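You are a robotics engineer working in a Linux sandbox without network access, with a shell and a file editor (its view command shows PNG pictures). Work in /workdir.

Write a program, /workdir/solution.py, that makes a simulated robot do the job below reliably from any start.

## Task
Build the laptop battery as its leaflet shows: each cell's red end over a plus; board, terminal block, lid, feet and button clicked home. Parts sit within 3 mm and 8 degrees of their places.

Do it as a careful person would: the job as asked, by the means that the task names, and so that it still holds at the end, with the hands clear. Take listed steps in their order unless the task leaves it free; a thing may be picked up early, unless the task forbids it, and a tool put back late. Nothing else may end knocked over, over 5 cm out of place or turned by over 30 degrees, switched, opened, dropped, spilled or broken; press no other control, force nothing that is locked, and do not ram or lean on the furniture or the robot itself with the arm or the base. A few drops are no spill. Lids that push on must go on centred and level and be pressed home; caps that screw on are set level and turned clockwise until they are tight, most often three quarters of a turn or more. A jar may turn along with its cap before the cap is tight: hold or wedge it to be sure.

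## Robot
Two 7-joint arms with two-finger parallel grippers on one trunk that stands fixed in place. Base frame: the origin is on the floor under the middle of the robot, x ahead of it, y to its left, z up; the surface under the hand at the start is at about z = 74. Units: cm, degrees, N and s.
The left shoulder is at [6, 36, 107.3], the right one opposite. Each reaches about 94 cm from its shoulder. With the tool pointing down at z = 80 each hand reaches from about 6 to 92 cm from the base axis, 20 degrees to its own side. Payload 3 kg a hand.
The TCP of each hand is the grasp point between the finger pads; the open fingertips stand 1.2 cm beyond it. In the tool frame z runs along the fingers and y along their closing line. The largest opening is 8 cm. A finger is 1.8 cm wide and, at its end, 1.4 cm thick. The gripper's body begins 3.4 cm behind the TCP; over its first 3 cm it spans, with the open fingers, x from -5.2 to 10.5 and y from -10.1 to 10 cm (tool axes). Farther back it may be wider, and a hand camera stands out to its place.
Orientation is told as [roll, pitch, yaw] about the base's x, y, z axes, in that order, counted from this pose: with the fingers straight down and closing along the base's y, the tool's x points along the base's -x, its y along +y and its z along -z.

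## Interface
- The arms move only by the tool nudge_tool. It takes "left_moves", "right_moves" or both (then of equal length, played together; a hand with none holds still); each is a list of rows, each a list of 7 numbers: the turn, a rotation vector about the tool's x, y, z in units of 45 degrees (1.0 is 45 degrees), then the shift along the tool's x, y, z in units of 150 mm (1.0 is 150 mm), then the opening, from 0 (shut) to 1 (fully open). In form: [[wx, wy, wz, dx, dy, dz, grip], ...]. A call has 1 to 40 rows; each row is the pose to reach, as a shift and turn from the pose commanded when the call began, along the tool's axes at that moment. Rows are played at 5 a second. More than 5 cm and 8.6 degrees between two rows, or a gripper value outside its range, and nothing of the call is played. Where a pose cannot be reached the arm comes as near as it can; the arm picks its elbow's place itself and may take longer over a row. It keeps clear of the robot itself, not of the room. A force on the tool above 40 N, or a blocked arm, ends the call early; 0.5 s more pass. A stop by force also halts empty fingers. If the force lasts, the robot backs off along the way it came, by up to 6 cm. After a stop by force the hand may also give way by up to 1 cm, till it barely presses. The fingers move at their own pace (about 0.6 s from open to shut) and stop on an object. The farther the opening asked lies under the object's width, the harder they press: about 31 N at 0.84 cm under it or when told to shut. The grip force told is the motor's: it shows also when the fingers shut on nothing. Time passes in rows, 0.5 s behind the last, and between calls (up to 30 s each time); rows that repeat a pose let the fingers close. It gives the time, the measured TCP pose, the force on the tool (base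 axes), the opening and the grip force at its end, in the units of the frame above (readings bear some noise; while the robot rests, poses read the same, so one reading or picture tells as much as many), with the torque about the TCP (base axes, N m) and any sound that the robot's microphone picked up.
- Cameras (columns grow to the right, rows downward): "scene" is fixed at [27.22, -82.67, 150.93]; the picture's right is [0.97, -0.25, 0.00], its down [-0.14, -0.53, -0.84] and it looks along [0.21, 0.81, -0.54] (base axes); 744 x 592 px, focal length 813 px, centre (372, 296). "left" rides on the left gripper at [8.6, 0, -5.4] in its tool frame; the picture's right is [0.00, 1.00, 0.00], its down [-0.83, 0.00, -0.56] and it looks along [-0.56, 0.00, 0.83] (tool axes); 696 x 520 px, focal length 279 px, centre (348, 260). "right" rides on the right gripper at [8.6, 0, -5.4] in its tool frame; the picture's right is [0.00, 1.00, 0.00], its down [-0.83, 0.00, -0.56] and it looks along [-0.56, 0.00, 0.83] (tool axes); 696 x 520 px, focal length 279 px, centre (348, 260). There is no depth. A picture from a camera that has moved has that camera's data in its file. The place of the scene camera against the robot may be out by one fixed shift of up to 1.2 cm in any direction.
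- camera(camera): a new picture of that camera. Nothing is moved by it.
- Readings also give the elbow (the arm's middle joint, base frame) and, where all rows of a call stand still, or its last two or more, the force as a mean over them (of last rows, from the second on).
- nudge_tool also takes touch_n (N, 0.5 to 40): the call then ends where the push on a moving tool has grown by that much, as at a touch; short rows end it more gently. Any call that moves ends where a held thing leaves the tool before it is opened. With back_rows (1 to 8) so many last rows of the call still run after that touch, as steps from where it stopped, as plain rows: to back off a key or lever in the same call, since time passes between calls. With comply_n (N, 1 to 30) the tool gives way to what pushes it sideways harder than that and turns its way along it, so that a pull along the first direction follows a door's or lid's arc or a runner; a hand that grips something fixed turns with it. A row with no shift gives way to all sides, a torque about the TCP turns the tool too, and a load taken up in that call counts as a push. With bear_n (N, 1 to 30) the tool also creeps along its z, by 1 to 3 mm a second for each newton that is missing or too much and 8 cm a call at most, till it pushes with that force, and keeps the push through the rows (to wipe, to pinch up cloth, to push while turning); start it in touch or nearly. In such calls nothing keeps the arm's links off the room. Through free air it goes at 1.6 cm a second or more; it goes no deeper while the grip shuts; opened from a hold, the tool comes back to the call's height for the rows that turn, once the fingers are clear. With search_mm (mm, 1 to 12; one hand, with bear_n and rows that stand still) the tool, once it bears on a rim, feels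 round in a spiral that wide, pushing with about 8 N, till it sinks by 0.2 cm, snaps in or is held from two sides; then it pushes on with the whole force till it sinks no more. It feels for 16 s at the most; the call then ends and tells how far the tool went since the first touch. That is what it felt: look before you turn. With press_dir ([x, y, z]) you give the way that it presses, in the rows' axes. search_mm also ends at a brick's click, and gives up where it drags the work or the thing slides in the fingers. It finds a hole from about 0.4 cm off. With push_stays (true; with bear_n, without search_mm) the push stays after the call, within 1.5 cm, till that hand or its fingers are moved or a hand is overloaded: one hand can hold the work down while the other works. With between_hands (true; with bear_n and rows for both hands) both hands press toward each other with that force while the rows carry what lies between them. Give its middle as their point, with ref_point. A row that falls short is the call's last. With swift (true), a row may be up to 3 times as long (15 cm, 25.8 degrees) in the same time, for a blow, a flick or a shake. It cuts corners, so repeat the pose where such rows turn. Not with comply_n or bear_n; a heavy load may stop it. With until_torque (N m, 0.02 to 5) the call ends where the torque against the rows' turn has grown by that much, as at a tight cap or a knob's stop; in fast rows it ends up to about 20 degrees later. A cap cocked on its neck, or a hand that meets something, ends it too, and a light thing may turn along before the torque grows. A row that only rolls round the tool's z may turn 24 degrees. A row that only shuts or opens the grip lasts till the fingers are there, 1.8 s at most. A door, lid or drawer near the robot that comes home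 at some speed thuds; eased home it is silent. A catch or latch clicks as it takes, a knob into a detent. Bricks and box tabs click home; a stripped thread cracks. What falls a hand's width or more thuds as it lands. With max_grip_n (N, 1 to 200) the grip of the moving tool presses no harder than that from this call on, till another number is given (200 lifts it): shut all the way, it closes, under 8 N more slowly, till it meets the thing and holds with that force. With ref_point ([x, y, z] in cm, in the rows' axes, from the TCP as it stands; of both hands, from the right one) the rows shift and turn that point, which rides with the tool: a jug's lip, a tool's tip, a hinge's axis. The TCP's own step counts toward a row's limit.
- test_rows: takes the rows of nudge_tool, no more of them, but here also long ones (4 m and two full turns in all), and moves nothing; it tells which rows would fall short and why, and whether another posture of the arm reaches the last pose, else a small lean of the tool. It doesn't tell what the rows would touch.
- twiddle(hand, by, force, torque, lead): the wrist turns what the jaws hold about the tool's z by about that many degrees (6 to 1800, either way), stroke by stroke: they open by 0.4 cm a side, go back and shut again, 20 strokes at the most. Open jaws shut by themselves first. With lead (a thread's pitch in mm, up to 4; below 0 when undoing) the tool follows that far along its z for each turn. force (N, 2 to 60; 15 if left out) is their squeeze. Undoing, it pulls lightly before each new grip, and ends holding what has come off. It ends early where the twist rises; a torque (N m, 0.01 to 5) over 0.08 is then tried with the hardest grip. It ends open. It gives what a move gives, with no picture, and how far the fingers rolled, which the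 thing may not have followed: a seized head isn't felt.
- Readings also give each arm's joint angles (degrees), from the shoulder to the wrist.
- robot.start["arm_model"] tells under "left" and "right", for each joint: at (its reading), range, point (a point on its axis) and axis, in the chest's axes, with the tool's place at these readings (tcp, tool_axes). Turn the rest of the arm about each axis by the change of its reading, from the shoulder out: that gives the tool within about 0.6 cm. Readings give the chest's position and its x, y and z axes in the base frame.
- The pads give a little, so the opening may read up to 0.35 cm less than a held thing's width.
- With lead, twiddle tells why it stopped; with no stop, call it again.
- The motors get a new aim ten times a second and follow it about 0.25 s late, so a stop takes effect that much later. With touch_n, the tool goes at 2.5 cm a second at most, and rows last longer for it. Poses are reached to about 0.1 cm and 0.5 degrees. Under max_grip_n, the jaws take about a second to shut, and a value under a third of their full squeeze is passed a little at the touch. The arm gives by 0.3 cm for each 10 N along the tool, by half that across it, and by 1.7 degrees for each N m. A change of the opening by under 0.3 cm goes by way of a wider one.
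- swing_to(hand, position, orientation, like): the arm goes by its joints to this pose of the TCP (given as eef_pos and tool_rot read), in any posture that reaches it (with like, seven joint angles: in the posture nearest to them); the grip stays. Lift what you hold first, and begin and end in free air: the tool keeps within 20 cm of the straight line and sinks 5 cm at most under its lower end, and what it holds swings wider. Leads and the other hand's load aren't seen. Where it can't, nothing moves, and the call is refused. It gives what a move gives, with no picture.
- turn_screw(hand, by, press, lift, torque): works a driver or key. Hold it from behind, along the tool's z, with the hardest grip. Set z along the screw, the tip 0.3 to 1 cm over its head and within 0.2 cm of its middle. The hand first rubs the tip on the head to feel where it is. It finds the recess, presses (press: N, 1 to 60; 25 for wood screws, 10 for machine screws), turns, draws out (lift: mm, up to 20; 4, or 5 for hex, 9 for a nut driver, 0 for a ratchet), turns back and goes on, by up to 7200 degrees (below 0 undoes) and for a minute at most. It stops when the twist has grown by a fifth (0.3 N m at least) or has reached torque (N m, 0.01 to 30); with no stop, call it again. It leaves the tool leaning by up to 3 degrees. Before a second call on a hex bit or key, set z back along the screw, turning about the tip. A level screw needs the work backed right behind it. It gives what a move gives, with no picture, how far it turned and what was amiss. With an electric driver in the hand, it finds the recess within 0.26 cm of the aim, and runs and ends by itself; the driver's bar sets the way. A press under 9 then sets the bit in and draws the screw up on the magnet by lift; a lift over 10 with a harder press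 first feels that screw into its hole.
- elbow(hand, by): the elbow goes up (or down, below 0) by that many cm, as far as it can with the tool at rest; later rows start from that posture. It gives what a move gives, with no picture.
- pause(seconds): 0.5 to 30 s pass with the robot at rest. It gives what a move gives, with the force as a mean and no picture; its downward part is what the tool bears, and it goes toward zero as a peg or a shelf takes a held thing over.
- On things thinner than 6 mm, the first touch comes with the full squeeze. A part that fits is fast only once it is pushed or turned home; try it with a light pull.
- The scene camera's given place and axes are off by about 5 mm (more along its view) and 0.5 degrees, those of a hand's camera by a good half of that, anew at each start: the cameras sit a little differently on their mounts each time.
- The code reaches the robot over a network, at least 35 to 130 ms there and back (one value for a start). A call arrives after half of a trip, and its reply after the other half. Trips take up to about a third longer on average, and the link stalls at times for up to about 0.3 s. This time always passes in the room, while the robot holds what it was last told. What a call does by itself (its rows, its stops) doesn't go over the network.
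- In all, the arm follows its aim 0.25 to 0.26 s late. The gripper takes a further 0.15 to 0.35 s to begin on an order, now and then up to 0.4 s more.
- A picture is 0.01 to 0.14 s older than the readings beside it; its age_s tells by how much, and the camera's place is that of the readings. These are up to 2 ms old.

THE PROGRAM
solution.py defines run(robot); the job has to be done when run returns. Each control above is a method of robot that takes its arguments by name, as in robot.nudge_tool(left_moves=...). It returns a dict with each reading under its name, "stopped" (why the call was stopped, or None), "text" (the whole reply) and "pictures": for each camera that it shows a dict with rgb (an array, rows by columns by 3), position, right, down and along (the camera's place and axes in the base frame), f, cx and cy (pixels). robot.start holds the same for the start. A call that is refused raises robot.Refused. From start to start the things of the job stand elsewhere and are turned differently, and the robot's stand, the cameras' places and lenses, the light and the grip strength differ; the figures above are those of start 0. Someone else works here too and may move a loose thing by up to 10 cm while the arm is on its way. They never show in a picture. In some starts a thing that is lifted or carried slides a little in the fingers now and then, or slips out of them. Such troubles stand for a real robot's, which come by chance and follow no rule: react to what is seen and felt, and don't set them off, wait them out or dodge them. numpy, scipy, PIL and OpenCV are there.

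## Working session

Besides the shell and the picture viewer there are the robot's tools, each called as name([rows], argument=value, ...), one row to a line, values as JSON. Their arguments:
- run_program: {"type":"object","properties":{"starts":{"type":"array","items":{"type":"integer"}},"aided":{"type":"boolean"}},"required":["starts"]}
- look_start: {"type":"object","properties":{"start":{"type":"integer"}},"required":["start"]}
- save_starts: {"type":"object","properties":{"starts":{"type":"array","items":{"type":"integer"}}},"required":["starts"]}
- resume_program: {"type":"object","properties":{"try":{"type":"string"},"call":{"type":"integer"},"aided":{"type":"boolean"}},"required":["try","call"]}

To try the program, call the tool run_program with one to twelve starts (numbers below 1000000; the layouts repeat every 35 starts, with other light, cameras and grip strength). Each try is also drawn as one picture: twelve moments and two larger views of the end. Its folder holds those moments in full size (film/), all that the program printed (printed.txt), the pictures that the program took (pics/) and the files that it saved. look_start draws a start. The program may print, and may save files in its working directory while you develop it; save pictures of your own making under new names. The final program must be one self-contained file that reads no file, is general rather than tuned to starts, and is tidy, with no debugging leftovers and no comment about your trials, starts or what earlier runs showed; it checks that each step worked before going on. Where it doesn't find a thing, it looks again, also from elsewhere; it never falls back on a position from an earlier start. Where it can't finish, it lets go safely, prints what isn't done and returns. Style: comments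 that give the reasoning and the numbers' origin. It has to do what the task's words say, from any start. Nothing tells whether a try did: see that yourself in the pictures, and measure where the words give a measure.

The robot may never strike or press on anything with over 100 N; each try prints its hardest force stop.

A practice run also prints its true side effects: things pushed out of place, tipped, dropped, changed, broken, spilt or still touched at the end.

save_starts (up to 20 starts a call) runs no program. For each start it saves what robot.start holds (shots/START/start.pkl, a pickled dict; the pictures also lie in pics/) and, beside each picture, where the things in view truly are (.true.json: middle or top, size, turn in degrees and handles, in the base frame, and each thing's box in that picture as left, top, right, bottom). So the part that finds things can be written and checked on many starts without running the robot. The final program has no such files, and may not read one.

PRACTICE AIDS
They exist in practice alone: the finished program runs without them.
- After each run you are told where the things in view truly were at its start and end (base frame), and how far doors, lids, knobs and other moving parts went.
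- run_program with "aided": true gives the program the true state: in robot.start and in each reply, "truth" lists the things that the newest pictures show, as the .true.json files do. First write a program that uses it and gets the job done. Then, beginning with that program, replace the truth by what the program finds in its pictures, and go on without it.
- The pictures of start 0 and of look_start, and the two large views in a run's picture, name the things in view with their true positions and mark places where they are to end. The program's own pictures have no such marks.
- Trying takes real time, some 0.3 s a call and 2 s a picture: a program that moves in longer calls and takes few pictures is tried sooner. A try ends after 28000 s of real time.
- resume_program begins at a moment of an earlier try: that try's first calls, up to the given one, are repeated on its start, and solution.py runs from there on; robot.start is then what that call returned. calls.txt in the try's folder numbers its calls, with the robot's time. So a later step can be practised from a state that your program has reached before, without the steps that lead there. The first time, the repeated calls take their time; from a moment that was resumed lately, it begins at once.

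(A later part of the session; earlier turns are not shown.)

```bash
cd /workdir && cat dev/src/10_geometry.py dev/src/20_kinds.py dev/src/30_arm.py
```

```text
import itertools
from dataclasses import dataclass, replace
from functools import cache, cached_property

import cv2
import numpy as np
from numpy.linalg import inv, norm
from scipy.optimize import least_squares
from scipy.spatial.transform import Rotation


class Setback(Exception):
    """A step did not work; the caller looks again and tries anew."""


# ---------------------------------------------------------------------------
# Geometry. Poses are 4 x 4 matrices; lengths are in cm, angles in degrees.
# ---------------------------------------------------------------------------

UP = np.array([0.0, 0.0, 1.0])


def shift(x=0.0, y=0.0, z=0.0):
    pose = np.eye(4)
    pose[:3, 3] = x, y, z
    return pose


def turn(x=0.0, y=0.0, z=0.0):
    """The pose that turns by this rotation vector."""
    pose = np.eye(4)
    pose[:3, :3] = cv2.Rodrigues(np.radians([x, y, z]))[0]
    return pose


def nudged(pose, change):
    """The pose shifted by change[:3] and turned by change[3:], in its own axes."""
    return pose @ shift(*change[:3]) @ turn(*change[3:])


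def difference(pose, other):
    """The change for which nudged(pose, change) gives other."""
    step = inv(pose) @ other
    return np.r_[step[:3, 3], Rotation.from_matrix(step[:3, :3]).as_rotvec(degrees=True)]


def place_of(pose):
    return pose[:3, 3]


def yaw_of(pose):
    return np.degrees(np.arctan2(pose[1, 0], pose[0, 0]))


def carry(pose, points):
    """Points given in the pose's frame, told in the outer frame."""
    return np.asarray(points, float) @ pose[:3, :3].T + pose[:3, 3]


def unit(vectors):
    return vectors / np.maximum(norm(vectors, axis=-1, keepdims=True), 1e-9)


def angle_between(a, b):
    return np.degrees(np.arctan2(norm(np.cross(a, b)), np.dot(a, b)))


def swing(a, b):
    """The shortest rotation vector that takes direction a to direction b."""
    return unit(np.cross(a, b)) * angle_between(a, b)


QUARTER_TURNS = (turn(), turn(x=90), turn(x=-90), turn(y=90), turn(y=-90), turn(y=180))


def face_up(pose):
    """Which of the quarter turns brings the frame's z nearest to upright."""
    return int(np.argmax([(pose @ quarter)[2, 2] for quarter in QUARTER_TURNS]))


def levelled(pose):
    """The nearest pose that has an axis exactly upright."""
    place, top = place_of(pose), (pose @ QUARTER_TURNS[face_up(pose)])[:3, 2]
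    return shift(*place) @ turn(*swing(top, UP)) @ shift(*-place) @ pose


def wrap(degrees):
    return (degrees + 180.0) % 360.0 - 180.0


def box(pose, x, y, z):
    """The box with these (low, high) spans in the pose's frame, as (middle pose, half sizes)."""
    spans = np.array([x, y, z], float)
    return pose @ shift(*spans.mean(1)), abs(spans[:, 1] - spans[:, 0]) / 2


def corners(solid):
    middle, half = solid
    return carry(middle, np.array(list(itertools.product((-1, 1), repeat=3))) * half)


def gaps(these, those):
    """Gap between each of these boxes and each of those (below 0: overlap), by separating axes."""
    a, half_a = (np.array(column) for column in zip(*these))
    b, half_b = (np.array(column) for column in zip(*those))
    relative = inv(a)[:, None] @ b[None]
    axes_b = relative[..., :3, :3].swapaxes(-1, -2)
    axes_a = np.broadcast_to(np.eye(3), axes_b.shape)
    mixed = np.cross(axes_a[..., :, None, :], axes_b[..., None, :, :]).reshape(len(a), len(b), 9, 3)
    axes = unit(np.concatenate([axes_a, axes_b, mixed + 1e-7], axis=2))
    apart = abs(axes @ relative[..., :3, 3:])
    reach_a = abs(axes) @ half_a[:, None, :, None]
    reach_b = abs(axes @ relative[..., :3, :3]) @ half_b[None, :, :, None]
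    return (apart - reach_a - reach_b).max(axis=(2, 3))


# ---------------------------------------------------------------------------
# What the things look like. Sizes and marks were measured in close pictures;
# each frame sits at the thing's middle, with z up as it is built in.
# ---------------------------------------------------------------------------

# Tints: log(red / green) and log(blue / green), counted from those of the table top.
GREEN, RED, ORANGE = (-0.62, -0.12), (0.95, 0.0), (0.55, -0.55)
BLUE, PALE_BLUE, GREY, WHITE = (-0.3, 0.4), (-0.18, 0.25), (-0.07, 0.13), (-0.04, 0.06)

UPRIGHT = np.eye(4)
HALF_TURNS = (UPRIGHT, turn(z=180))
ALL_HALF_TURNS = HALF_TURNS + (turn(x=180), turn(y=180))
FLIPS = (UPRIGHT, turn(x=180))
TOPPLED = (turn(y=90), turn(y=-90))


def rectangle(x, y):
    return np.array([(x[0], y[0]), (x[1], y[0]), (x[1], y[1]), (x[0], y[1])], float)


def circle(radius):
    angles = np.linspace(0, 2 * np.pi, 32, endpoint=False)
    return radius * np.c_[np.cos(angles), np.sin(angles)]


def sides_of(outline, height):
    """Start, end and outward normal of each side of a counter-clockwise outline."""
    points = np.c_[outline, np.full(len(outline), height)]
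    return [(a, b, unit(np.cross(b - a, UP))) for a, b in zip(points, np.roll(points, -1, 0))]


# An edge is (start, end, normal of one face, normal of the other, whether it shows as a line
# also where it is not part of the silhouette).
def prism(outline, height):
    sides = sides_of(outline, -height / 2)
    edges = [(a, b, out, -UP, True) for a, b, out in sides]
    edges += [(a, b, out, UP, True) for a, b, out in sides_of(outline, height / 2)]
    return edges + [(a, a + height * UP, out, sides[i - 1][2], len(outline) == 4)
                    for i, (a, _, out) in enumerate(sides)]


def cuboid(x, y, z):
    return prism(rectangle((-x / 2, x / 2), (-y / 2, y / 2)), z)


def drawn(outline, height):
    """A mark on the upper face."""
    return [(a, b, UP, UP, True) for a, b, _ in sides_of(outline, height)]


def band(outline, height):
    """A line around the sides."""
    return [(a, b, out, out, True) for a, b, out in sides_of(outline, height)]


def turned(edges, *turns):
    return [(*carry(pose, edge[:4]), edge[4]) for pose in turns for edge in edges]


@dataclass(eq=False)
class Kind:
    name: str
    size: tuple
    tints: tuple
    edges: list                   # a little inside the size, as the corners are rounded
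    postures: tuple = (UPRIGHT,)  # how it can rest, the usual way first
    twins: tuple = HALF_TURNS     # turns after which it fits its place just as well
    axis: int = None              # the axis of a round thing
    pinch: tuple = (1,)           # along which of its axes the fingers have room at its place
    bite: float = 0.0             # how far below its top the fingertips can reach there
    marked_face: int = 0          # 1 or -1 where only a mark on its top or bottom tells the two apart
    mark: float = 0.0             # the roughness halfway between a plain face and that one

    @cached_property
    def half(self):
        return np.array(self.size) / 2

    @cached_property
    def dots(self):
        """Points along the edges: place, direction, the two faces' normals, whether always shown."""
        spacing = 0.14 + max(self.size) / 120
        dots = []
        for a, b, one, other, line in self.edges:
            count = max(1, round(norm(b - a) / spacing))
            dots += [(a + (b - a) * (i + 0.5) / count, unit(b - a), (one, other), line)
                     for i in range(count)]
        return [np.array(column) for column in zip(*dots)]

    @cached_property
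    def core(self):
        """Points well inside it, which any view sees in its tints."""
        return np.array(list(itertools.product((-0.6, -0.2, 0.2, 0.6), repeat=3))) * self.half

    def likeness(self, tones):
        """1 for its own tints, falling to 0; strong tints vary more with the light."""
        return np.max([np.exp(-0.5 * ((tones[..., 1:] - tint) ** 2).sum(-1)
                              / (0.05 + 0.3 * norm(tint)) ** 2) for tint in self.tints], axis=0)

    def extent(self, pose, direction=UP):
        """How far it reaches from its middle along this direction."""
        share = abs(direction @ pose[:3, :3]) * self.half
        if self.axis is None:
            return share.sum()
        return share[self.axis] + norm(np.delete(share, self.axis))


NICKEL = [(0.6, -2.25), (0.6, -1.15), (0.3, -1.15), (0.3, 1.15), (0.6, 1.15), (0.6, 2.25)]
NICKEL = np.r_[NICKEL, np.negative(NICKEL)]
LID_TOP = 0.63
TRAY_RIM = 1.93        # the tray's frame lies on the table, under the middle pair of pluses
# Spans and top of the tray's floor, ribs, socket end and walls, and of the jig's corners.
TRAY_BUILD = [((-13.6, 13.6), (-2.9, 2.9), 1.1), ((-13.6, 9.0), (-0.72, 0.72), 1.8),
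              ((8.9, 13.6), (-2.9, 2.9), 1.8),
              *(((-13.6, 13.6), (2.66 * side, 2.9 * side), TRAY_RIM) for side in (-1, 1)),
              *(((13.3 * end, 14.4 * end), (-3.6, 3.6), TRAY_RIM) for end in (-1, 1)),
              *(((11.6 * end, 14.4 * end), (2.9 * side, 3.6 * side), 1.8)
                for end in (-1, 1) for side in (-1, 1))]
PLUSES = np.array([(x, y, 1.12) for x in (-7.2, 0.0, 7.2) for y in (-1.7, 1.7)])
PLUS = np.concatenate([carry(turn(z=yaw), [(0.6, -0.17, 0), (0.6, 0.17, 0), (0.17, 0.17, 0)])
                       for yaw in (0, 90, 180, 270)])

PLATE = Kind("contact plate", (0.48, 5.2, 1.86), (WHITE,),
             cuboid(0.44, 5.17, 1.8) + turned(drawn(NICKEL, 0.24), *TOPPLED),
             (UPRIGHT, turn(y=90)), ALL_HALF_TURNS, pinch=(0, 1), bite=0.85)
CELL = Kind("cell", (6.5, 1.8, 1.8), (GREEN, RED),
            turned(prism(circle(0.89), 6.38) + band(circle(0.89), 2.13), turn(y=90)),
            twins=(UPRIGHT,), axis=0, bite=1.3)
BOARD = Kind("board", (0.4, 4.4, 1.8), (GREEN,), cuboid(0.16, 4.38, 1.78),
             (UPRIGHT, turn(y=90)), bite=0.75)
BLOCK = Kind("terminal block", (1.0, 3.6, 2.35), (BLUE,), cuboid(0.98, 3.56, 2.24),
             (UPRIGHT, turn(y=90), turn(x=90)), bite=1.1, marked_face=1, mark=0.1)
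LID = Kind("lid", (27.2, 5.8, 1.26), (GREY,),
           cuboid(27.16, 5.78, 1.22) + drawn(rectangle((-3.22, 6.02), (-2.12, 2.12)), LID_TOP)
           + drawn(rectangle((-7.51, -4.89), (-0.82, 0.82)), 0.91)   # the button's socket
           + drawn(rectangle((-7.24, -5.16), (-0.54, 0.54)), 0.89)
           + drawn(rectangle((11.84, 12.97), (-1.88, 1.88)), 0.6),   # the window
           twins=(UPRIGHT,), bite=1.0)
SOCKET_AT, SOCKET_LENGTH = (-6.2, 0.0, LID_TOP), 2.62
FOOT = Kind("foot", (1.6, 1.6, 0.95), (GREY,), prism(circle(0.79), 0.92),
            (UPRIGHT, turn(y=90)), tuple(turn(z=yaw) for yaw in range(0, 360, 45)),
            axis=2, pinch=(0, 1), bite=0.65, marked_face=-1, mark=0.05)
BUTTON = Kind("button", (2.0, 1.0, 1.26), (ORANGE,), cuboid(1.97, 0.98, 1.2),
              (UPRIGHT, turn(x=90), turn(y=90)), pinch=(1, 0), bite=0.7, marked_face=1, mark=0.02)
TRAY = Kind("tray", (27.2, 5.8, 2 * TRAY_RIM), (GREY,),
            drawn(rectangle((-13.56, 13.64), (-2.9, 2.9)), TRAY_RIM - 0.03)
            + drawn(rectangle((-13.29, 13.37), (-2.66, 2.66)), TRAY_RIM)
            + drawn(rectangle((11.66, 13.2), (-2.03, 2.03)), 1.68)   # the block's socket
            + [edge for plus in PLUSES for edge in drawn((PLUS + plus)[:, :2], plus[2])])
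STAND = Kind("board stand", (20.0, 7.0, 0.5), (PALE_BLUE,), cuboid(19.9, 6.9, 0.5))
REST = Kind("cell rest", (8.4, 24.0, 0.4), (WHITE,), cuboid(8.4, 24.0, 0.4))
LEAFLET = Kind("leaflet", (42.0, 29.7, 0.3), (WHITE,), cuboid(42.0, 29.7, 0.3), (turn(x=60),))


@dataclass(eq=False)
class Seat:
    """Where a part belongs, in the frame of what it is built into."""
    kind: Kind
    host: Kind
    place: tuple
    entry: float           # how high above its place it first meets its neighbours
    fall: float = 0.03     # from how high above it the part finds the rest of the way alone
    click: bool = False


# The leaflet's steps. A cell's frame has x towards its red end, and so towards its plus.
SEATS = [*(Seat(PLATE, TRAY, (x, 0, 2.03), 0.85) for x in (-12.97, -5.78, 1.4, 8.58)),
         *(Seat(CELL, TRAY, (x, y, 2.0), 1.9, 0.55) for x in (-9.4, -2.2, 5.0) for y in (1.67, -1.67)),
         Seat(BOARD, TRAY, (10.36, 0, 2.0), 0.75, 0.45, click=True),
         Seat(BLOCK, TRAY, (12.44, 0, 2.28), 0.75, click=True),
         Seat(LID, TRAY, (0.04, 0, 2.63), 1.5, click=True),
         *(Seat(FOOT, LID, (x, 0, LID_TOP + 0.48), 0.6, click=True) for x in (-10.8, 8.4)),
         Seat(BUTTON, LID, (-6.2, 0, LID_TOP + 0.63), 0.35, click=True)]


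# ---------------------------------------------------------------------------
# The arm. The kit lies before the left shoulder, so the left hand does the
# whole job and only one camera has to be calibrated.
# ---------------------------------------------------------------------------

FINGERS_DOWN = np.diag([-1.0, 1.0, -1.0, 1.0])  # the tool's axes at roll = pitch = yaw = 0
FULL_OPENING = 8.0
TIP = 1.24             # the fingertips touch the table with the TCP this high above it
FINGER_HALF = 0.9      # half a finger's width
CAMERA_AT = np.array([8.6, 0.0, -5.4])  # in the tool's frame, as the task gives it
WRIST_BACK = 20.7      # the wrist centre lies this far behind the TCP (from arm_model) ...
WRIST_ASIDE = 8.8      # ... and this far from the tool's axis
UPPER_ARM, FOREARM = 32.7, 39.3
ROW_TURN = 7.5         # a row may turn by 8.6 degrees
ROWS_PER_CALL = 22     # keeps a call's whole turn under 180 degrees


def tool_pose(position, yaw=0.0, pitch=0.0):
    """Fingers down, turned by yaw, then tipped about the closing line (above 0: camera up)."""
    return shift(*position) @ turn(z=yaw) @ turn(y=pitch) @ FINGERS_DOWN


def finger_boxes(tool, opening):
    """Both fingertips, then the wider finger roots."""
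    half = opening / 2
    tips = [box(tool, (-FINGER_HALF, FINGER_HALF), (s * half, s * (half + 1.45)), (-1.3, TIP))
            for s in (-1, 1)]
    roots = [box(tool, (-1.05, 1.05), (s * (half + 0.6), s * (half + 2.7)), (-3.4, -1.1))
             for s in (-1, 1)]
    return tips + roots


def body_boxes(tool):
    """Gripper body, its side box, the camera and the last link, as the other hand saw them."""
    return [box(tool, (-2.3, 2.3), (-10.4, 10.4), (-13.0, -3.4)),
            box(tool, (-5.3, 0.0), (-1.8, 1.8), (-8.6, -4.6)),
            box(tool, (0.0, 11.2), (-1.5, 1.5), (-10.0, -5.1)),
            box(tool, (-4.6, 4.6), (-4.6, 4.6), (-30.0, -11.0))]


class Arm:
    """One arm, moved to poses given in the base frame."""

    def __init__(self, robot, side):
        self.robot, self.side = robot, side
        self.reply = robot.start
        self.aim = self.pose
        self.opening = min(self.width, FULL_OPENING)
        self.sounds = []
        model = robot.start["arm_model"][side]
        self.hinges = np.add(robot.start["chest position"], model["point"])
        self.axes, self.ranges = unit(np.array(model["axis"], float)), np.array(model["range"])
        self.first_joints, self.first_pose = self.joints, self.pose
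        self.shoulder = self.hinges[0]

    def reading(self, name):
        return np.array(self.reply[f"{self.side}_{name}"], float)

    @property
    def pose(self):
        roll, pitch, yaw = self.reading("tool_rot")
        return (shift(*self.reading("eef_pos")) @ turn(z=yaw) @ turn(y=pitch) @ turn(x=roll)
                @ FINGERS_DOWN)

    @property
    def joints(self):
        return self.reading("joint angles")

    @property
    def width(self):
        return float(self.reading("width"))

    @property
    def downward(self):
        """Straight down, in the axes that rows are given in."""
        return (-self.aim[2, :3]).tolist()

    @property
    def clicked(self):
        """Whether a catch was heard to snap in, and not to pop out again since."""
        heard = " ".join(self.sounds)
        return heard.rfind("snap") > heard.rfind("pop")

    def bearing(self, position):
        x, y = (position - self.shoulder)[:2]
        return np.degrees(np.arctan2(y, x))

    def coordinates(self, tool):
        """Place, lean and yaw, the yaw counted so that no turn crosses the last joint's stop."""
        lean = swing(-UP, tool[:3, 2])
        yaw = yaw_of(turn(*-lean) @ tool @ FINGERS_DOWN)
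        middle = self.bearing(place_of(tool)) - 45  # that joint runs from -209 to 119
        return np.r_[place_of(tool), lean, middle + wrap(yaw - middle)]

    def wrist(self, tool):
        """Frame at the wrist centre: z along the tool, x towards the shoulder."""
        along = tool[:3, 2]
        behind = place_of(tool) - WRIST_BACK * along
        level = unit((self.shoulder - behind) * [1, 1, 0])
        inward = unit(level - along * (level @ along))
        frame = shift(*(behind + WRIST_ASIDE * inward))
        frame[:3, :3] = np.c_[inward, np.cross(along, inward), along]
        return frame

    def bend(self, wrist):
        """The angle from the forearm to the tool, with the elbow up; below 0 if out of reach."""
        home = self.shoulder - place_of(wrist)
        span = norm(home)
        if not 24.0 < span < UPPER_ARM + FOREARM - 1.3:
            return -1.0
        rise = np.arcsin(home[2] / span) + np.arccos(
            (span ** 2 + FOREARM ** 2 - UPPER_ARM ** 2) / (2 * span * FOREARM))
        to_elbow = unit(home * [1, 1, 0]) * np.cos(rise) + UP * np.sin(rise)
        return np.degrees(np.arctan2(to_elbow @ wrist[:3, 0], -to_elbow @ wrist[:3, 2]))

    def twist(self, tool):
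        """How far the last joint is from the middle of its range."""
        return self.coordinates(tool)[6] - self.bearing(place_of(tool)) + 45

    def reaches(self, tool):
        """A quick check that elbow, wrist and last joint stay some degrees inside their ranges."""
        return self.bend(self.wrist(tool)) > 0 and abs(self.twist(tool)) < 148

    def strained(self, tool):
        return self.bend(self.wrist(tool)) < 30 or abs(self.twist(tool)) > 100

    def wrist_box(self, tool):
        """A nearly straight wrist may swing out to either side of the tool."""
        wrist = self.wrist(tool)
        half = 6 + WRIST_ASIDE * (1 - ramp(self.bend(wrist), 15, 40))
        return box(wrist, (-9, 6), (-half, half), (-9, 6))

    def chain(self, joints):
        """The tool's pose and each joint's place and axis, at these joint angles."""
        pose, hinges, axes = np.eye(4), [], []
        for hinge, axis, change in zip(self.hinges, self.axes, joints - self.first_joints):
            hinges.append(carry(pose, hinge))
            axes.append(pose[:3, :3] @ axis)
            pose = pose @ shift(*hinge) @ turn(*axis * change) @ shift(*-hinge)
        return pose @ self.first_pose, np.array(hinges), np.array(axes)

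    def towards(self, joints, tool, free=1.0):
        """The joints after a short move to this pose: the robot turns them as little as it can."""
        pose, hinges, axes = self.chain(joints)
        miss = difference(pose, tool).reshape(2, 3) @ pose[:3, :3].T
        slope = np.c_[np.radians(np.cross(axes, place_of(pose) - hinges)), axes].T * free
        return joints + slope.T @ np.linalg.solve(slope @ slope.T + 1e-4 * np.eye(6), miss.ravel())

    def posture(self, tool, swivel):
        """Joint angles for a pose with the fingers down; a swivel below 0 swings the elbow inward."""
        joints = np.array([-self.bearing(place_of(tool)), 20, 0, 130, 0, 30, self.twist(tool) - 45])
        for share in np.clip(np.linspace(-0.5, 1.3, 19), 0, 1):
            joints[2] = share * swivel
            joints = self.towards(joints, tool, free=np.arange(7) != 2)
        return joints

    def take_posture(self, joints):
        self.reply = self.robot.swing_to(hand=self.side, position=self.reading("eef_pos").tolist(),
                                         orientation=self.reading("tool_rot").tolist(), like=joints.tolist())
        self.aim = self.pose

    def line(self, start, goal, step):
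        """Evenly spaced poses from start (left out) to goal."""
        a, b = self.coordinates(start), self.coordinates(goal)
        count = int(max(norm(b[:3] - a[:3]) / step, norm(b[3:] - a[3:]) / ROW_TURN)) + 1
        return [shift(*c[:3]) @ turn(*c[3:6]) @ turn(z=c[6]) @ FINGERS_DOWN
                for c in np.linspace(a, b, count + 1)[1:]]

    def path(self, way):
        """Poses close enough together to check a way by."""
        return (tool for a, b in zip(way, way[1:]) for tool in self.line(a, b, 2.5))

    def rows(self, poses):
        changes = [difference(self.aim, pose) for pose in poses]
        rows = [np.r_[c[3:] / 45, c[:3] / 15, self.opening / FULL_OPENING] for c in changes]
        return {f"{self.side}_moves": np.array(rows).tolist()}

    def play(self, poses, trust=0.4, **options):
        """Play one call and return why it stopped early, if it did.

        Rows count from the commanded pose, which is not reported. Our estimate of it is
        drawn towards each reading by `trust`, which also works off what friction leaves.
        """
        self.reply = self.robot.nudge_tool(**self.rows(poses), **options)
        if self.reply.get("heard"):
            self.sounds.append(str(self.reply["heard"]))
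        miss = difference(poses[-1], self.pose)
        on_course = norm(miss[:3]) < 0.2 and norm(miss[3:]) < 0.8 and not self.reply["stopped"]
        self.aim = nudged(poses[-1], miss * (trust if on_course else 1.0))
        return self.reply["stopped"]

    def move(self, goal, step=4.0, rest=0, **options):
        """Go straight to goal and rest there for some rows; return why it stopped, if it did."""
        poses = self.line(self.aim, goal, step)
        while len(poses) > ROWS_PER_CALL:
            stopped = self.play(poses[:ROWS_PER_CALL - 4], **options)
            if stopped or norm(difference(poses[ROWS_PER_CALL - 5], self.pose)[:3]) > 2.0:
                return stopped or "fell short"
            poses = self.line(self.aim, goal, step)
        return self.play(poses + [goal] * rest, **options)

    def settle(self, goal, within=0.04):
        """Repeat a pose until the reading agrees with it; one move leaves about 0.1 cm."""
        for _ in range(5):
            miss = difference(goal, self.pose)
            if norm(miss[:2]) < within and abs(miss[2]) < 2 * within and norm(miss[3:]) < 8 * within:
                return
            if self.move(goal, rest=1, trust=0.6):
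                raise Setback("the hand met something")

    def set_opening(self, opening, **options):
        self.opening = float(np.clip(opening, 0.0, FULL_OPENING))
        return self.play([self.aim] * 3, trust=0.0, **options)
```

```bash
cd /workdir && cat dev/src/40_views.py dev/src/50_tray.py dev/src/60_fitting.py dev/src/65_search.py
```

```text
# ---------------------------------------------------------------------------
# Pictures
# ---------------------------------------------------------------------------

OPPONENT = np.array([[0.25, 1, 0], [0.5, -1, -1], [0.25, 0, 1]], np.float32)


def sample(image, pixels):
    """Bilinear values of the image at an array of (column, row) places; 0 outside it."""
    flat = pixels.reshape(-1, 2).astype(np.float32)
    width = 1024  # cv2.remap takes maps of fewer than 32767 rows and columns
    padded = np.pad(flat, ((0, width - len(flat) % width), (0, 0))).reshape(-1, width, 2)
    values = cv2.remap(image, padded, None, cv2.INTER_LINEAR)
    depth = image.shape[2:]
    return values.reshape(-1, *depth)[:len(flat)].reshape(*pixels.shape[:-1], *depth)


def blur(image, sigma):
    return cv2.GaussianBlur(image, (0, 0), sigma)


def slopes(image):
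    """Change per pixel along the columns and along the rows."""
    return (cv2.Sobel(image, cv2.CV_32F, 1, 0, scale=1 / 8),
            cv2.Sobel(image, cv2.CV_32F, 0, 1, scale=1 / 8))


def ramp(value, low, high):
    return np.clip((value - low) / (high - low), 0.0, 1.0)


def peaks(score, radius, least, count):
    """(row, column) of the highest local maxima."""
    score = score.astype(np.float32)
    around = cv2.dilate(score, np.ones((2 * radius + 1,) * 2, np.uint8))
    found = np.argwhere((score >= around) & (score > least))
    return [tuple(at) for at in found[np.argsort(-score[tuple(found.T)])][:count]]


def plane_grid(frame, x, y, pitch):
    """Points of the frame's xy plane: x grows along the columns, y along the rows."""
    xs, ys = np.meshgrid(np.arange(x[0], x[1] + 1e-6, pitch), np.arange(y[0], y[1] + 1e-6, pitch))
    return carry(frame, np.dstack([xs, ys, np.zeros_like(xs)]))


def camera_pose(picture):
    pose = shift(*picture["position"])
    axes = np.c_[picture["right"], picture["down"], picture["along"]]
    pose[:3, :3] = Rotation.from_matrix(axes).as_matrix()
    return pose


def tones_of(rgb):
    """Log brightness, log(red / green), log(blue / green): a shadow changes only the first."""
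    return np.log(rgb + 8) @ OPPONENT


def behind(eye, points, solids):
    """Which of the points one of these boxes hides from the eye."""
    middles, halves = (np.array(column) for column in zip(*solids))
    into = inv(middles)[:, :3]
    start = into @ np.append(eye, 1)
    rays = into[..., :3] @ (points - eye).T + 1e-9
    near, far = (-halves - start)[..., None] / rays, (halves - start)[..., None] / rays
    enters, leaves = np.minimum(near, far).max(1), np.maximum(near, far).min(1)
    return ((enters < leaves) & (enters < 1) & (leaves > 0)).any(0)


@dataclass
class Camera:
    mount: np.ndarray      # its pose in the tool's frame
    table_tone: float = 0.0


class View:
    """A picture of the hand camera, with the tool's pose and opening when it was taken."""

    def __init__(self, picture, tool, opening, camera):
        self.fine_rgb = blur(np.array(picture["rgb"], np.uint16) * 256, 0.6)
        self.focal = picture["f"]
        self.centre = np.array([picture["cx"], picture["cy"]]) - 0.5
        self.tool, self.camera = tool, camera
        self.fingers = finger_boxes(tool, opening)

    @property
    def eye(self):
        return place_of(self.tool @ self.camera.mount)

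    def project(self, points):
        local = carry(inv(self.tool @ self.camera.mount), points)
        return local[..., :2] / np.maximum(local[..., 2:], 0.01) * self.focal + self.centre

    @cached_property
    def framed(self):
        mask = np.zeros(self.fine_rgb.shape[:2], np.uint8)
        mask[6:-44, 6:-6] = 1  # the gripper's body can fill the last rows
        return mask

    @cached_property
    def unhidden(self):
        """1 where the hand's own fingers are not in the way."""
        mask = self.framed.copy()
        for solid in self.fingers:
            outline = cv2.convexHull(self.project(corners(solid)).round().astype(np.int32))
            cv2.fillConvexPoly(mask, outline, 0)
        return cv2.erode(mask, np.ones((7, 7), np.uint8))

    def shows(self, points):
        return sample(self.unhidden, self.project(points)) > 0

    def worth(self, points):
        """How much it tells about these points of a level plane: most where it looks straight down."""
        rays = np.float32(self.eye - points)
        distance = np.sqrt(np.einsum("...i,...i", rays, rays))
        return self.shows(points) * (rays[..., 2] / distance) ** 10 / distance

    def sees(self, points, screens=()):
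        """Like shows, but exact also between the fingers, and with other boxes in the way."""
        return (sample(self.framed, self.project(points)) > 0) & ~behind(
            self.eye, points, [*self.fingers, *screens])

    def rgb_at(self, points):
        return sample(self.fine_rgb, self.project(points)) / np.float32(256)

    def tones_at(self, points):
        return tones_of(self.rgb_at(points)) - self.camera.table_tone


# ---------------------------------------------------------------------------
# Finding the tray by its six red pluses, which also calibrate the camera
# ---------------------------------------------------------------------------

TABLE_ABOUT = 74.0     # given with the task; the calibration refines it


def spot_tray(view):
    """The tray's rough frame, if six red marks in this picture form its pattern."""
    pitch = 0.15
    x, y, _ = view.eye
    grid = plane_grid(shift(x, y, TABLE_ABOUT + PLUSES[0, 2]), (-25, 40), (-40, 40), pitch)
    redness = view.tones_at(grid)[..., 1]
    seen = cv2.erode(view.shows(grid).astype(np.uint8), np.ones((9, 9), np.uint8))
    marks = (blur(redness, 0.25 / pitch) - blur(redness, 0.8 / pitch)) * seen
    best, best_score = None, 0.04
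    for at in peaks(marks, 6, best_score, 80):
        # The kit faces the robot, with the tray's terminal end to the right.
        for yaw in np.arange(-150.0, -30.0, 1.0):
            frame = shift(*grid[at]) @ turn(z=yaw) @ shift(*-PLUSES[2])
            score = sample(marks, (carry(frame, PLUSES) - grid[0, 0])[:, :2] / pitch).min()
            if score > best_score:
                best, best_score = frame, score
    return best


def plus_pixel(view, tray, plus):
    """The pixel at the middle of this plus, or None where it is not in plain view."""
    ray = carry(inv(tray), view.eye) - plus
    if abs(ray[1]) > 0.36 * ray[2]:  # from farther aside, the tray's wall hides an arm of it
        return None
    middle, pitch = plus, 0.04
    for _ in range(3):
        grid = plane_grid(shift(*middle), (-1, 1), (-1, 1), pitch)
        if not view.shows(carry(tray, grid)).all():
            return None
        rgb = view.rgb_at(carry(tray, grid))
        redness = (rgb[..., 0] - rgb[..., 1]) / (rgb[..., 0] + rgb[..., 1] + 10)
        ground, top = np.percentile(redness, (40, 95))
        if top - ground < 0.1:
            return None
        weight = ramp((redness - ground) / (top - ground), 0.3, 0.7)
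        middle = (grid * weight[..., None]).sum((0, 1)) / weight.sum()
    whole = 0.55 < weight.sum() * pitch ** 2 < 1.0  # a plus covers 0.75 square cm
    return view.project(carry(tray, middle)) if whole else None


def plus_sightings(views, tray):
    found = [(view, plus, plus_pixel(view, tray, plus)) for view in views for plus in PLUSES]
    return [sighting for sighting in found if sighting[2] is not None]


def calibrate(views, tray):
    """Set the camera's true mount from views at several yaws and pitches; return the tray's frame."""
    camera = views[0].camera
    given = camera.mount

    def unpack(values):
        return nudged(tray, np.r_[values[:3], 0, 0, values[3]]), nudged(given, values[4:])

    def misses(values):
        frame, camera.mount = unpack(values)
        errors = [view.project(carry(frame, plus)) - pixel for view, plus, pixel in sightings]
        return np.r_[np.ravel(errors), 0.3 * values[4:]]  # the mount is near the given one

    values = np.zeros(10)
    for _ in range(3):
        sightings = plus_sightings(views, unpack(values)[0])
        if len(sightings) < 2 * len(views):
            raise Setback("too few pluses are in view")
        values = least_squares(misses, values, loss="soft_l1", f_scale=0.3, diff_step=None).x
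        errors = misses(values)
    if np.median(abs(errors)) > 0.6:
        raise Setback("the views of the pluses disagree")
    return unpack(values)[0]


def table_tone(views, tray):
    """The commonest tone around the tray, by mean shift from its yellower half."""
    points = plane_grid(tray, (-30, 30), (-20, 15), 0.5).reshape(-1, 3)
    tones = np.concatenate([tones_of(view.rgb_at(points))[view.shows(points)] for view in views])
    tone = np.median(tones[tones[:, 2] < np.median(tones[:, 2])], axis=0)
    for _ in range(5):
        tone = tones[norm((tones - tone)[:, 1:], axis=1) < 0.04].mean(0)
    return tone


# ---------------------------------------------------------------------------
# Fitting a thing's edges to one or more views
# ---------------------------------------------------------------------------

FAINT = 0.02           # change per pixel that half counts as an edge: five times the grain
TAP = 0.5              # pixels between the samples across an edge
DOTS_PER_CLUE = 5.0    # neighbouring dots err alike, so this many count as one measurement


@dataclass(eq=False)
class Part:
    kind: Kind
    pose: np.ndarray
    support: float = 0.0   # share of its edges that the views show
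    tint: float = 0.0      # how well its colour agrees

    @property
    def place(self):
        return place_of(self.pose)

    @property
    def solid(self):
        return self.pose, self.kind.half

    @property
    def kernel(self):
        """A box that no other thing can share."""
        return self.pose, np.maximum(0.5 * self.kind.half - 0.1, 0)

    @property
    def score(self):
        return self.support * ramp(self.tint, 0.05, 0.45)


def outline_in(view, kind, pose, screens):
    """The dots that this view sees: place, direction along and across the edge, weight, whether
    on the silhouette (there `across` points outward). All in the thing's own frame."""
    points, along, faces, line = kind.dots
    rays = unit(carry(inv(pose), view.eye) - points)
    facing = np.einsum("nfi,ni->nf", faces, rays) > 0
    rim = facing[:, 0] != facing[:, 1]
    shown = rim | (line & facing.all(1))
    shown[shown] = view.sees(carry(pose, points[shown]), screens)
    across = np.cross(along, rays)
    across *= np.where((across * faces.sum(1)).sum(1) < 0, -1, 1)[:, None]
    return points[shown], along[shown], unit(across[shown]), norm(across[shown], axis=1), rim[shown]


def edge_evidence(view, kind, pose, screens, taps):
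    """For each dot: how edge-like the picture is at these pixel offsets across it, how those
    offsets change with the pose, its middle tap's offset, its weight, and if it runs lengthwise."""
    points, along, across, weight, rim = outline_in(view, kind, pose, screens)
    moved = view.project(carry(pose, points + 0.01 * across)) - view.project(carry(pose, points))
    pixel = 0.01 / norm(moved, axis=1, keepdims=True)
    # Staggering the taps lets their rounding average out over the dots.
    stagger = (np.arange(len(points)) * 0.618 % 1 - 0.5) * TAP
    line = points[:, None] + (stagger[:, None] + taps)[..., None] * (across * pixel)[:, None]
    one, other = (view.rgb_at(carry(pose, line + side * (along * pixel)[:, None])) for side in (-1, 1))
    rgb = (one + other) / 2
    level = rgb.mean(-1) + 8
    step = norm(np.gradient(rgb, TAP, axis=1) @ OPPONENT, axis=-1)
    askew = norm((one - other) / 2 @ OPPONENT, axis=-1)
    evidence = np.maximum(step ** 2 - 3 * askew ** 2, 0) / (step ** 2 + (FAINT * level) ** 2)
    evidence *= (step > np.roll(step, 1, 1)) & (step >= np.roll(step, -1, 1))
    # On the silhouette, the thing's tint has to lie on the inner side.
    like = kind.likeness(tones_of(rgb) - view.camera.table_tone)
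    inner, outer = np.roll(like, 3, 1), np.roll(like, -4, 1)
    evidence[rim] *= (0.3 + 0.7 * ramp(inner - 0.5 * outer, 0.0, 0.4))[rim]
    evidence[:, :4] = evidence[:, -4:] = 0
    slope = np.c_[across, np.radians(np.cross(points, across))] / pixel
    return evidence, slope, stagger, weight, abs(along[:, np.argmax(kind.size)]) > 0.7


def balanced(shown, weight, lengthwise):
    """The share of the edges shown; a thing slid along itself must not score by its long ones."""
    overall = shown @ weight / weight.sum()
    return np.sqrt(np.prod([(shown[group] @ weight[group] + 2 * overall) / (weight[group].sum() + 2)
                            for group in (lengthwise, ~lengthwise)]))


def fit(kind, guess, views, slack, screens=(), reaches=(12, 8, 5)):
    """The part near this pose whose edges agree best with the views.

    `slack` is how far off the guess may be: a matrix that turns six standard normal numbers into
    a change of pose. Many such changes slide towards the nearest edges, and the best one wins;
    each round looks for edges within its reach, in pixels.
    """
    random = np.random.default_rng(0)
    best, support = np.zeros(6), 0.0
    for reach in reaches:
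        pose = nudged(guess, slack @ best)
        taps = np.arange(-reach, reach + TAP / 2, TAP)
        found = [edge_evidence(view, kind, pose, screens, taps) for view in views]
        evidence, slope, stagger, weight, lengthwise = (np.concatenate(column) for column in zip(*found))
        if weight.sum() < 12:
            return Part(kind, pose)
        slope = slope @ slack
        tries = best + random.normal(size=(2 + (reach - 5) * 12, 6)) * (reach - 5) / (reaches[0] - 4)
        tries[0] = best

        def at(table):
            index = np.rint(((tries - best) @ slope.T - stagger + reach) / TAP).astype(int)
            return table[np.arange(len(table)), np.clip(index, 0, len(taps) - 1)]

        for width in (reach / 6, 0.8):
            near = np.exp(-0.5 * ((taps[:, None] - taps) / width) ** 2)
            mass = evidence @ near + 1e-6
            pull = (evidence * taps) @ near / mass + (stagger + slope @ best)[:, None]
            for _ in range(5):
                trust = at(mass / (mass + 0.2)) * weight / (DOTS_PER_CLUE * (width / 2) ** 2)
                normal = (trust[:, None] * slope.T) @ slope + np.eye(6)
                tries = np.linalg.solve(normal, ((trust * at(pull)) @ slope)[..., None])[..., 0]
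        shown = np.minimum(at(mass), 1)
        winner = np.argmax(shown @ weight / DOTS_PER_CLUE - (tries ** 2).sum(1) / 2)
        best, support = tries[winner], balanced(shown[winner], weight, lengthwise)
    pose = nudged(guess, slack @ best)
    return Part(kind, pose, support, np.mean(kind.likeness(tones_on(views, pose, kind.core, screens))))


def tones_on(views, pose, points, screens=()):
    """The tones in which the views see these points of a thing (the table's, if none does)."""
    points = carry(pose, points)
    tones = np.concatenate([view.tones_at(points)[view.sees(points, screens)] for view in views])
    return tones if len(tones) else np.zeros((1, 3))


def lying_slack(kind, pose, aside, up, lean, yaw):
    """Slack for a thing at rest, given along and about the level and upright axes."""
    slack = np.kron(np.eye(2), pose[:3, :3].T) * [aside, aside, up, lean, lean, yaw]
    if kind.axis is not None:
        slack[3 + kind.axis] = 0
    return slack


def held_slack(pose, slide, pivot):
    """Slack for a part with this pose in the tool's frame: it slides along the pads and pivots between them."""
    slack = np.diag([slide, 0.02, slide, 0.3, pivot, 0.3])
    return np.column_stack([difference(pose, nudged(np.eye(4), change) @ pose) for change in slack])


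# ---------------------------------------------------------------------------
# Searching the table
# ---------------------------------------------------------------------------

class Chart:
    """A level plane as several views show it together; each point mostly from right above."""

    def __init__(self, views, frame, x, y, pitch):
        self.origin, self.pitch = frame @ shift(x[0], y[0]), pitch
        grid = plane_grid(frame, x, y, pitch)
        self.xs = x[0] + pitch * np.arange(grid.shape[1])
        self.ys = y[0] + pitch * np.arange(grid.shape[0])
        total = np.zeros((*grid.shape[:2], 6), np.float32)
        rough = np.array([view.worth(grid[::10, ::10]) for view in views])
        for view, matters in zip(views, rough > 0.15 * rough.max(0)):
            if not matters.any():
                continue
            patch = tuple(slice(max(10 * at.min() - 10, 0), 10 * at.max() + 11) for at in matters.nonzero())
            tones = view.tones_at(grid[patch]).astype(np.float32)
            dx, dy = slopes(tones - 0.7 * blur(tones, 3))  # which takes out soft shadows
            xx, yy, xy = (np.einsum("ijk,ijk->ij", a, b) for a, b in ((dx, dx), (dy, dy), (dx, dy)))
            power = xx + yy + 0.5 * blur(xx + yy, 3) + (FAINT / 2) ** 2
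            # Twice an edge's angle, so that dark to light counts the same as light to dark.
            layers = np.dstack([tones, (xx - yy) / power, 2 * xy / power, np.ones_like(power)])
            total[patch] += layers * view.worth(grid[patch])[..., None]
        weight = total[..., 5:] + 1e-12
        self.tones, self.seen = total[..., :3] / weight, weight[..., 0] > 1e-5
        self.grain = blur(total[..., 3:5] / weight, 0.8)

    def places(self, pixels):
        return carry(self.origin, np.c_[np.asarray(pixels) * self.pitch, np.zeros(len(pixels))])


def top_outline(kind, posture):
    """The outline seen from above, as four sides: its height, points and outward normals."""
    x, y, z = abs(posture[:3, :3]) @ kind.half
    if kind.axis is not None and abs(posture[2, kind.axis]) > 0.5:
        return 2 * z, circle(x).reshape(4, 8, 2), circle(1.0).reshape(4, 8, 2)
    share = np.linspace(0.1, 0.9, 8)[:, None]
    sides = sides_of(rectangle((-x, x), (-y, y)), 0)
    points = np.array([a + (b - a) * share for a, b, _ in sides])
    normals = np.array([[out] * len(share) for _, _, out in sides])
    return 2 * z if kind.axis is None else z, points[..., :2], normals[..., :2]


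def outline_matches(chart, kind, posture, allowed, count):
    """(score, place, yaw) where the chart shows this outline with the kind's tint in it."""
    _, outline, normals = top_outline(kind, posture)
    like = (kind.likeness(chart.tones) * chart.seen).astype(np.float32)
    # A plate may stand on the white cell rest, so it has to stand out by brightness instead.
    standing_out = 3 * chart.tones[..., 0] if kind is PLATE else like
    busy = blur(norm(chart.grain, axis=-1), 6) > (0.12 if max(kind.size) < 10 else 0.0)
    spots = np.argwhere((busy & (blur(like, 1.5) > 0.12))[::2, ::2])[:, ::-1] * 2
    spots = spots[allowed(chart.places(spots))]
    best, best_yaw = np.zeros((2, *like.shape), np.float32)

    def around(image, points, yaw):
        offsets = np.rint(points @ turn(z=yaw)[:2, :2].T / chart.pitch).astype(int)
        strides = (1, like.shape[1])
        index = (spots @ strides)[:, None, None] + offsets @ strides
        return image.reshape(like.size, *image.shape[2:]).take(index, axis=0, mode="clip")

    # One step of the yaw moves the outline's ends by 2.5 pixels.
    for yaw in np.arange(0.0, 180.0, min(15.0, np.degrees(2.5 * chart.pitch / max(kind.half)))):
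        doubled = 2 * (np.arctan2(normals[..., 1], normals[..., 0]) + np.radians(yaw))
        wanted = np.float32(np.dstack([np.cos(doubled), np.sin(doubled)]))
        sides = np.einsum("nsij,sij->ns", around(chart.grain, outline, yaw), wanted) / 8
        inner, outer = 0.7 * outline[:, 1::5], (outline + 3.5 * chart.pitch * normals)[:, 1::5]
        contrast = around(standing_out, inner, yaw) - around(standing_out, outer, yaw)
        sides += 0.4 * np.clip(contrast, -0.7, 0.7).mean(2)
        tinted = ramp(around(like, inner, yaw).mean((1, 2)), 0.05, 0.5)
        score = (sides.mean(1) + sides.min(1)) / 2 * tinted
        better = score > best[spots[:, 1], spots[:, 0]]
        at = spots[better, 1], spots[better, 0]
        best[at], best_yaw[at] = score[better], yaw
    return [(best[at], chart.places([at[::-1]])[0], best_yaw[at]) for at in peaks(best, 4, 0.08, count)]


def nearest_views(views, place, count=5):
    showing = [view for view in views if view.shows(place[None])[0]]
    return sorted(showing, key=lambda view: norm((view.eye - place) * [1, 1, 0.5]))[:count]


def right_way_round(kind, pose, views, screens=()):
    """Of the poses with this same outline, the one whose marks lie where the views see them."""
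    def tone(twin, points):
        return np.mean(tones_on(views, pose @ twin, np.array(points), screens), axis=0)

    if kind is CELL:
        return pose @ max(HALF_TURNS, key=lambda twin: tone(twin, [(2.5, 0, 0.8), (2.9, 0, 0.8)])[1])
    if kind is BOARD:  # its gold fingers are at the lower edge
        fingers = [(0, y, -0.65) for y in np.linspace(-1.8, 1.8, 30)]
        return pose @ max(FLIPS, key=lambda flip: tone(flip, fingers) @ (1, 1, -1) + (pose @ flip)[2, 2])
    if kind is LID:  # the white label reaches farther towards the window
        label_end = [(x, y, LID_TOP) for x in (4.0, 4.7, 5.4) for y in (-1.5, 0, 1.5)]
        return pose @ max(HALF_TURNS, key=lambda twin: tone(twin, label_end)[0])
    return pose


def mark_evidence(kind, pose, views, screens):
    """Above 0 if the face that should bear the mark looks marked, below 0 if it looks plain."""
    face = pose @ shift(z=kind.marked_face * kind.half[2])
    points = plane_grid(face, *np.outer(kind.half[:2], (-0.5, 0.5)), 0.04).reshape(-1, 3)

    def facing(view):
        return kind.marked_face * unit(view.eye - place_of(face)) @ pose[:3, 2] * view.sees(points, screens).all()

    view = max(views, key=facing)
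    dbg('MARK', kind.name, pose[:3, 2], facing(view), view.tones_at(points).std(0).astype(float) * 100)
    return np.log(norm(view.tones_at(points).std(0)) / kind.mark) if facing(view) > 0.25 else 0.0


class Sweep:
    """Some views of one area of the table, which is given by its spans in the frame."""

    def __init__(self, views, frame, x, y):
        self.views, self.frame, self.spans = views, frame, (x, y)
        self.charts = {}

    def chart(self, height, pitch):
        key = round(height * 2) / 2, pitch
        if key not in self.charts:
            self.charts[key] = Chart(self.views, self.frame @ shift(z=key[0]), *self.spans, pitch)
        return self.charts[key]

    def guesses(self, kind, posture, floor, allowed, count):
        """(score, rough pose) where such a thing may rest on a floor this high above the table."""
        pitch = 0.25 if max(kind.size) > 10 else 0.1
        chart = self.chart(floor + top_outline(kind, posture)[0], pitch)
        height = self.frame[2, 3] + floor + kind.extent(posture)
        return [(score, shift(*place[:2], height) @ turn(z=yaw_of(self.frame) + yaw) @ posture)
                for score, place, yaw in outline_matches(chart, kind, posture, allowed, count)]
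```

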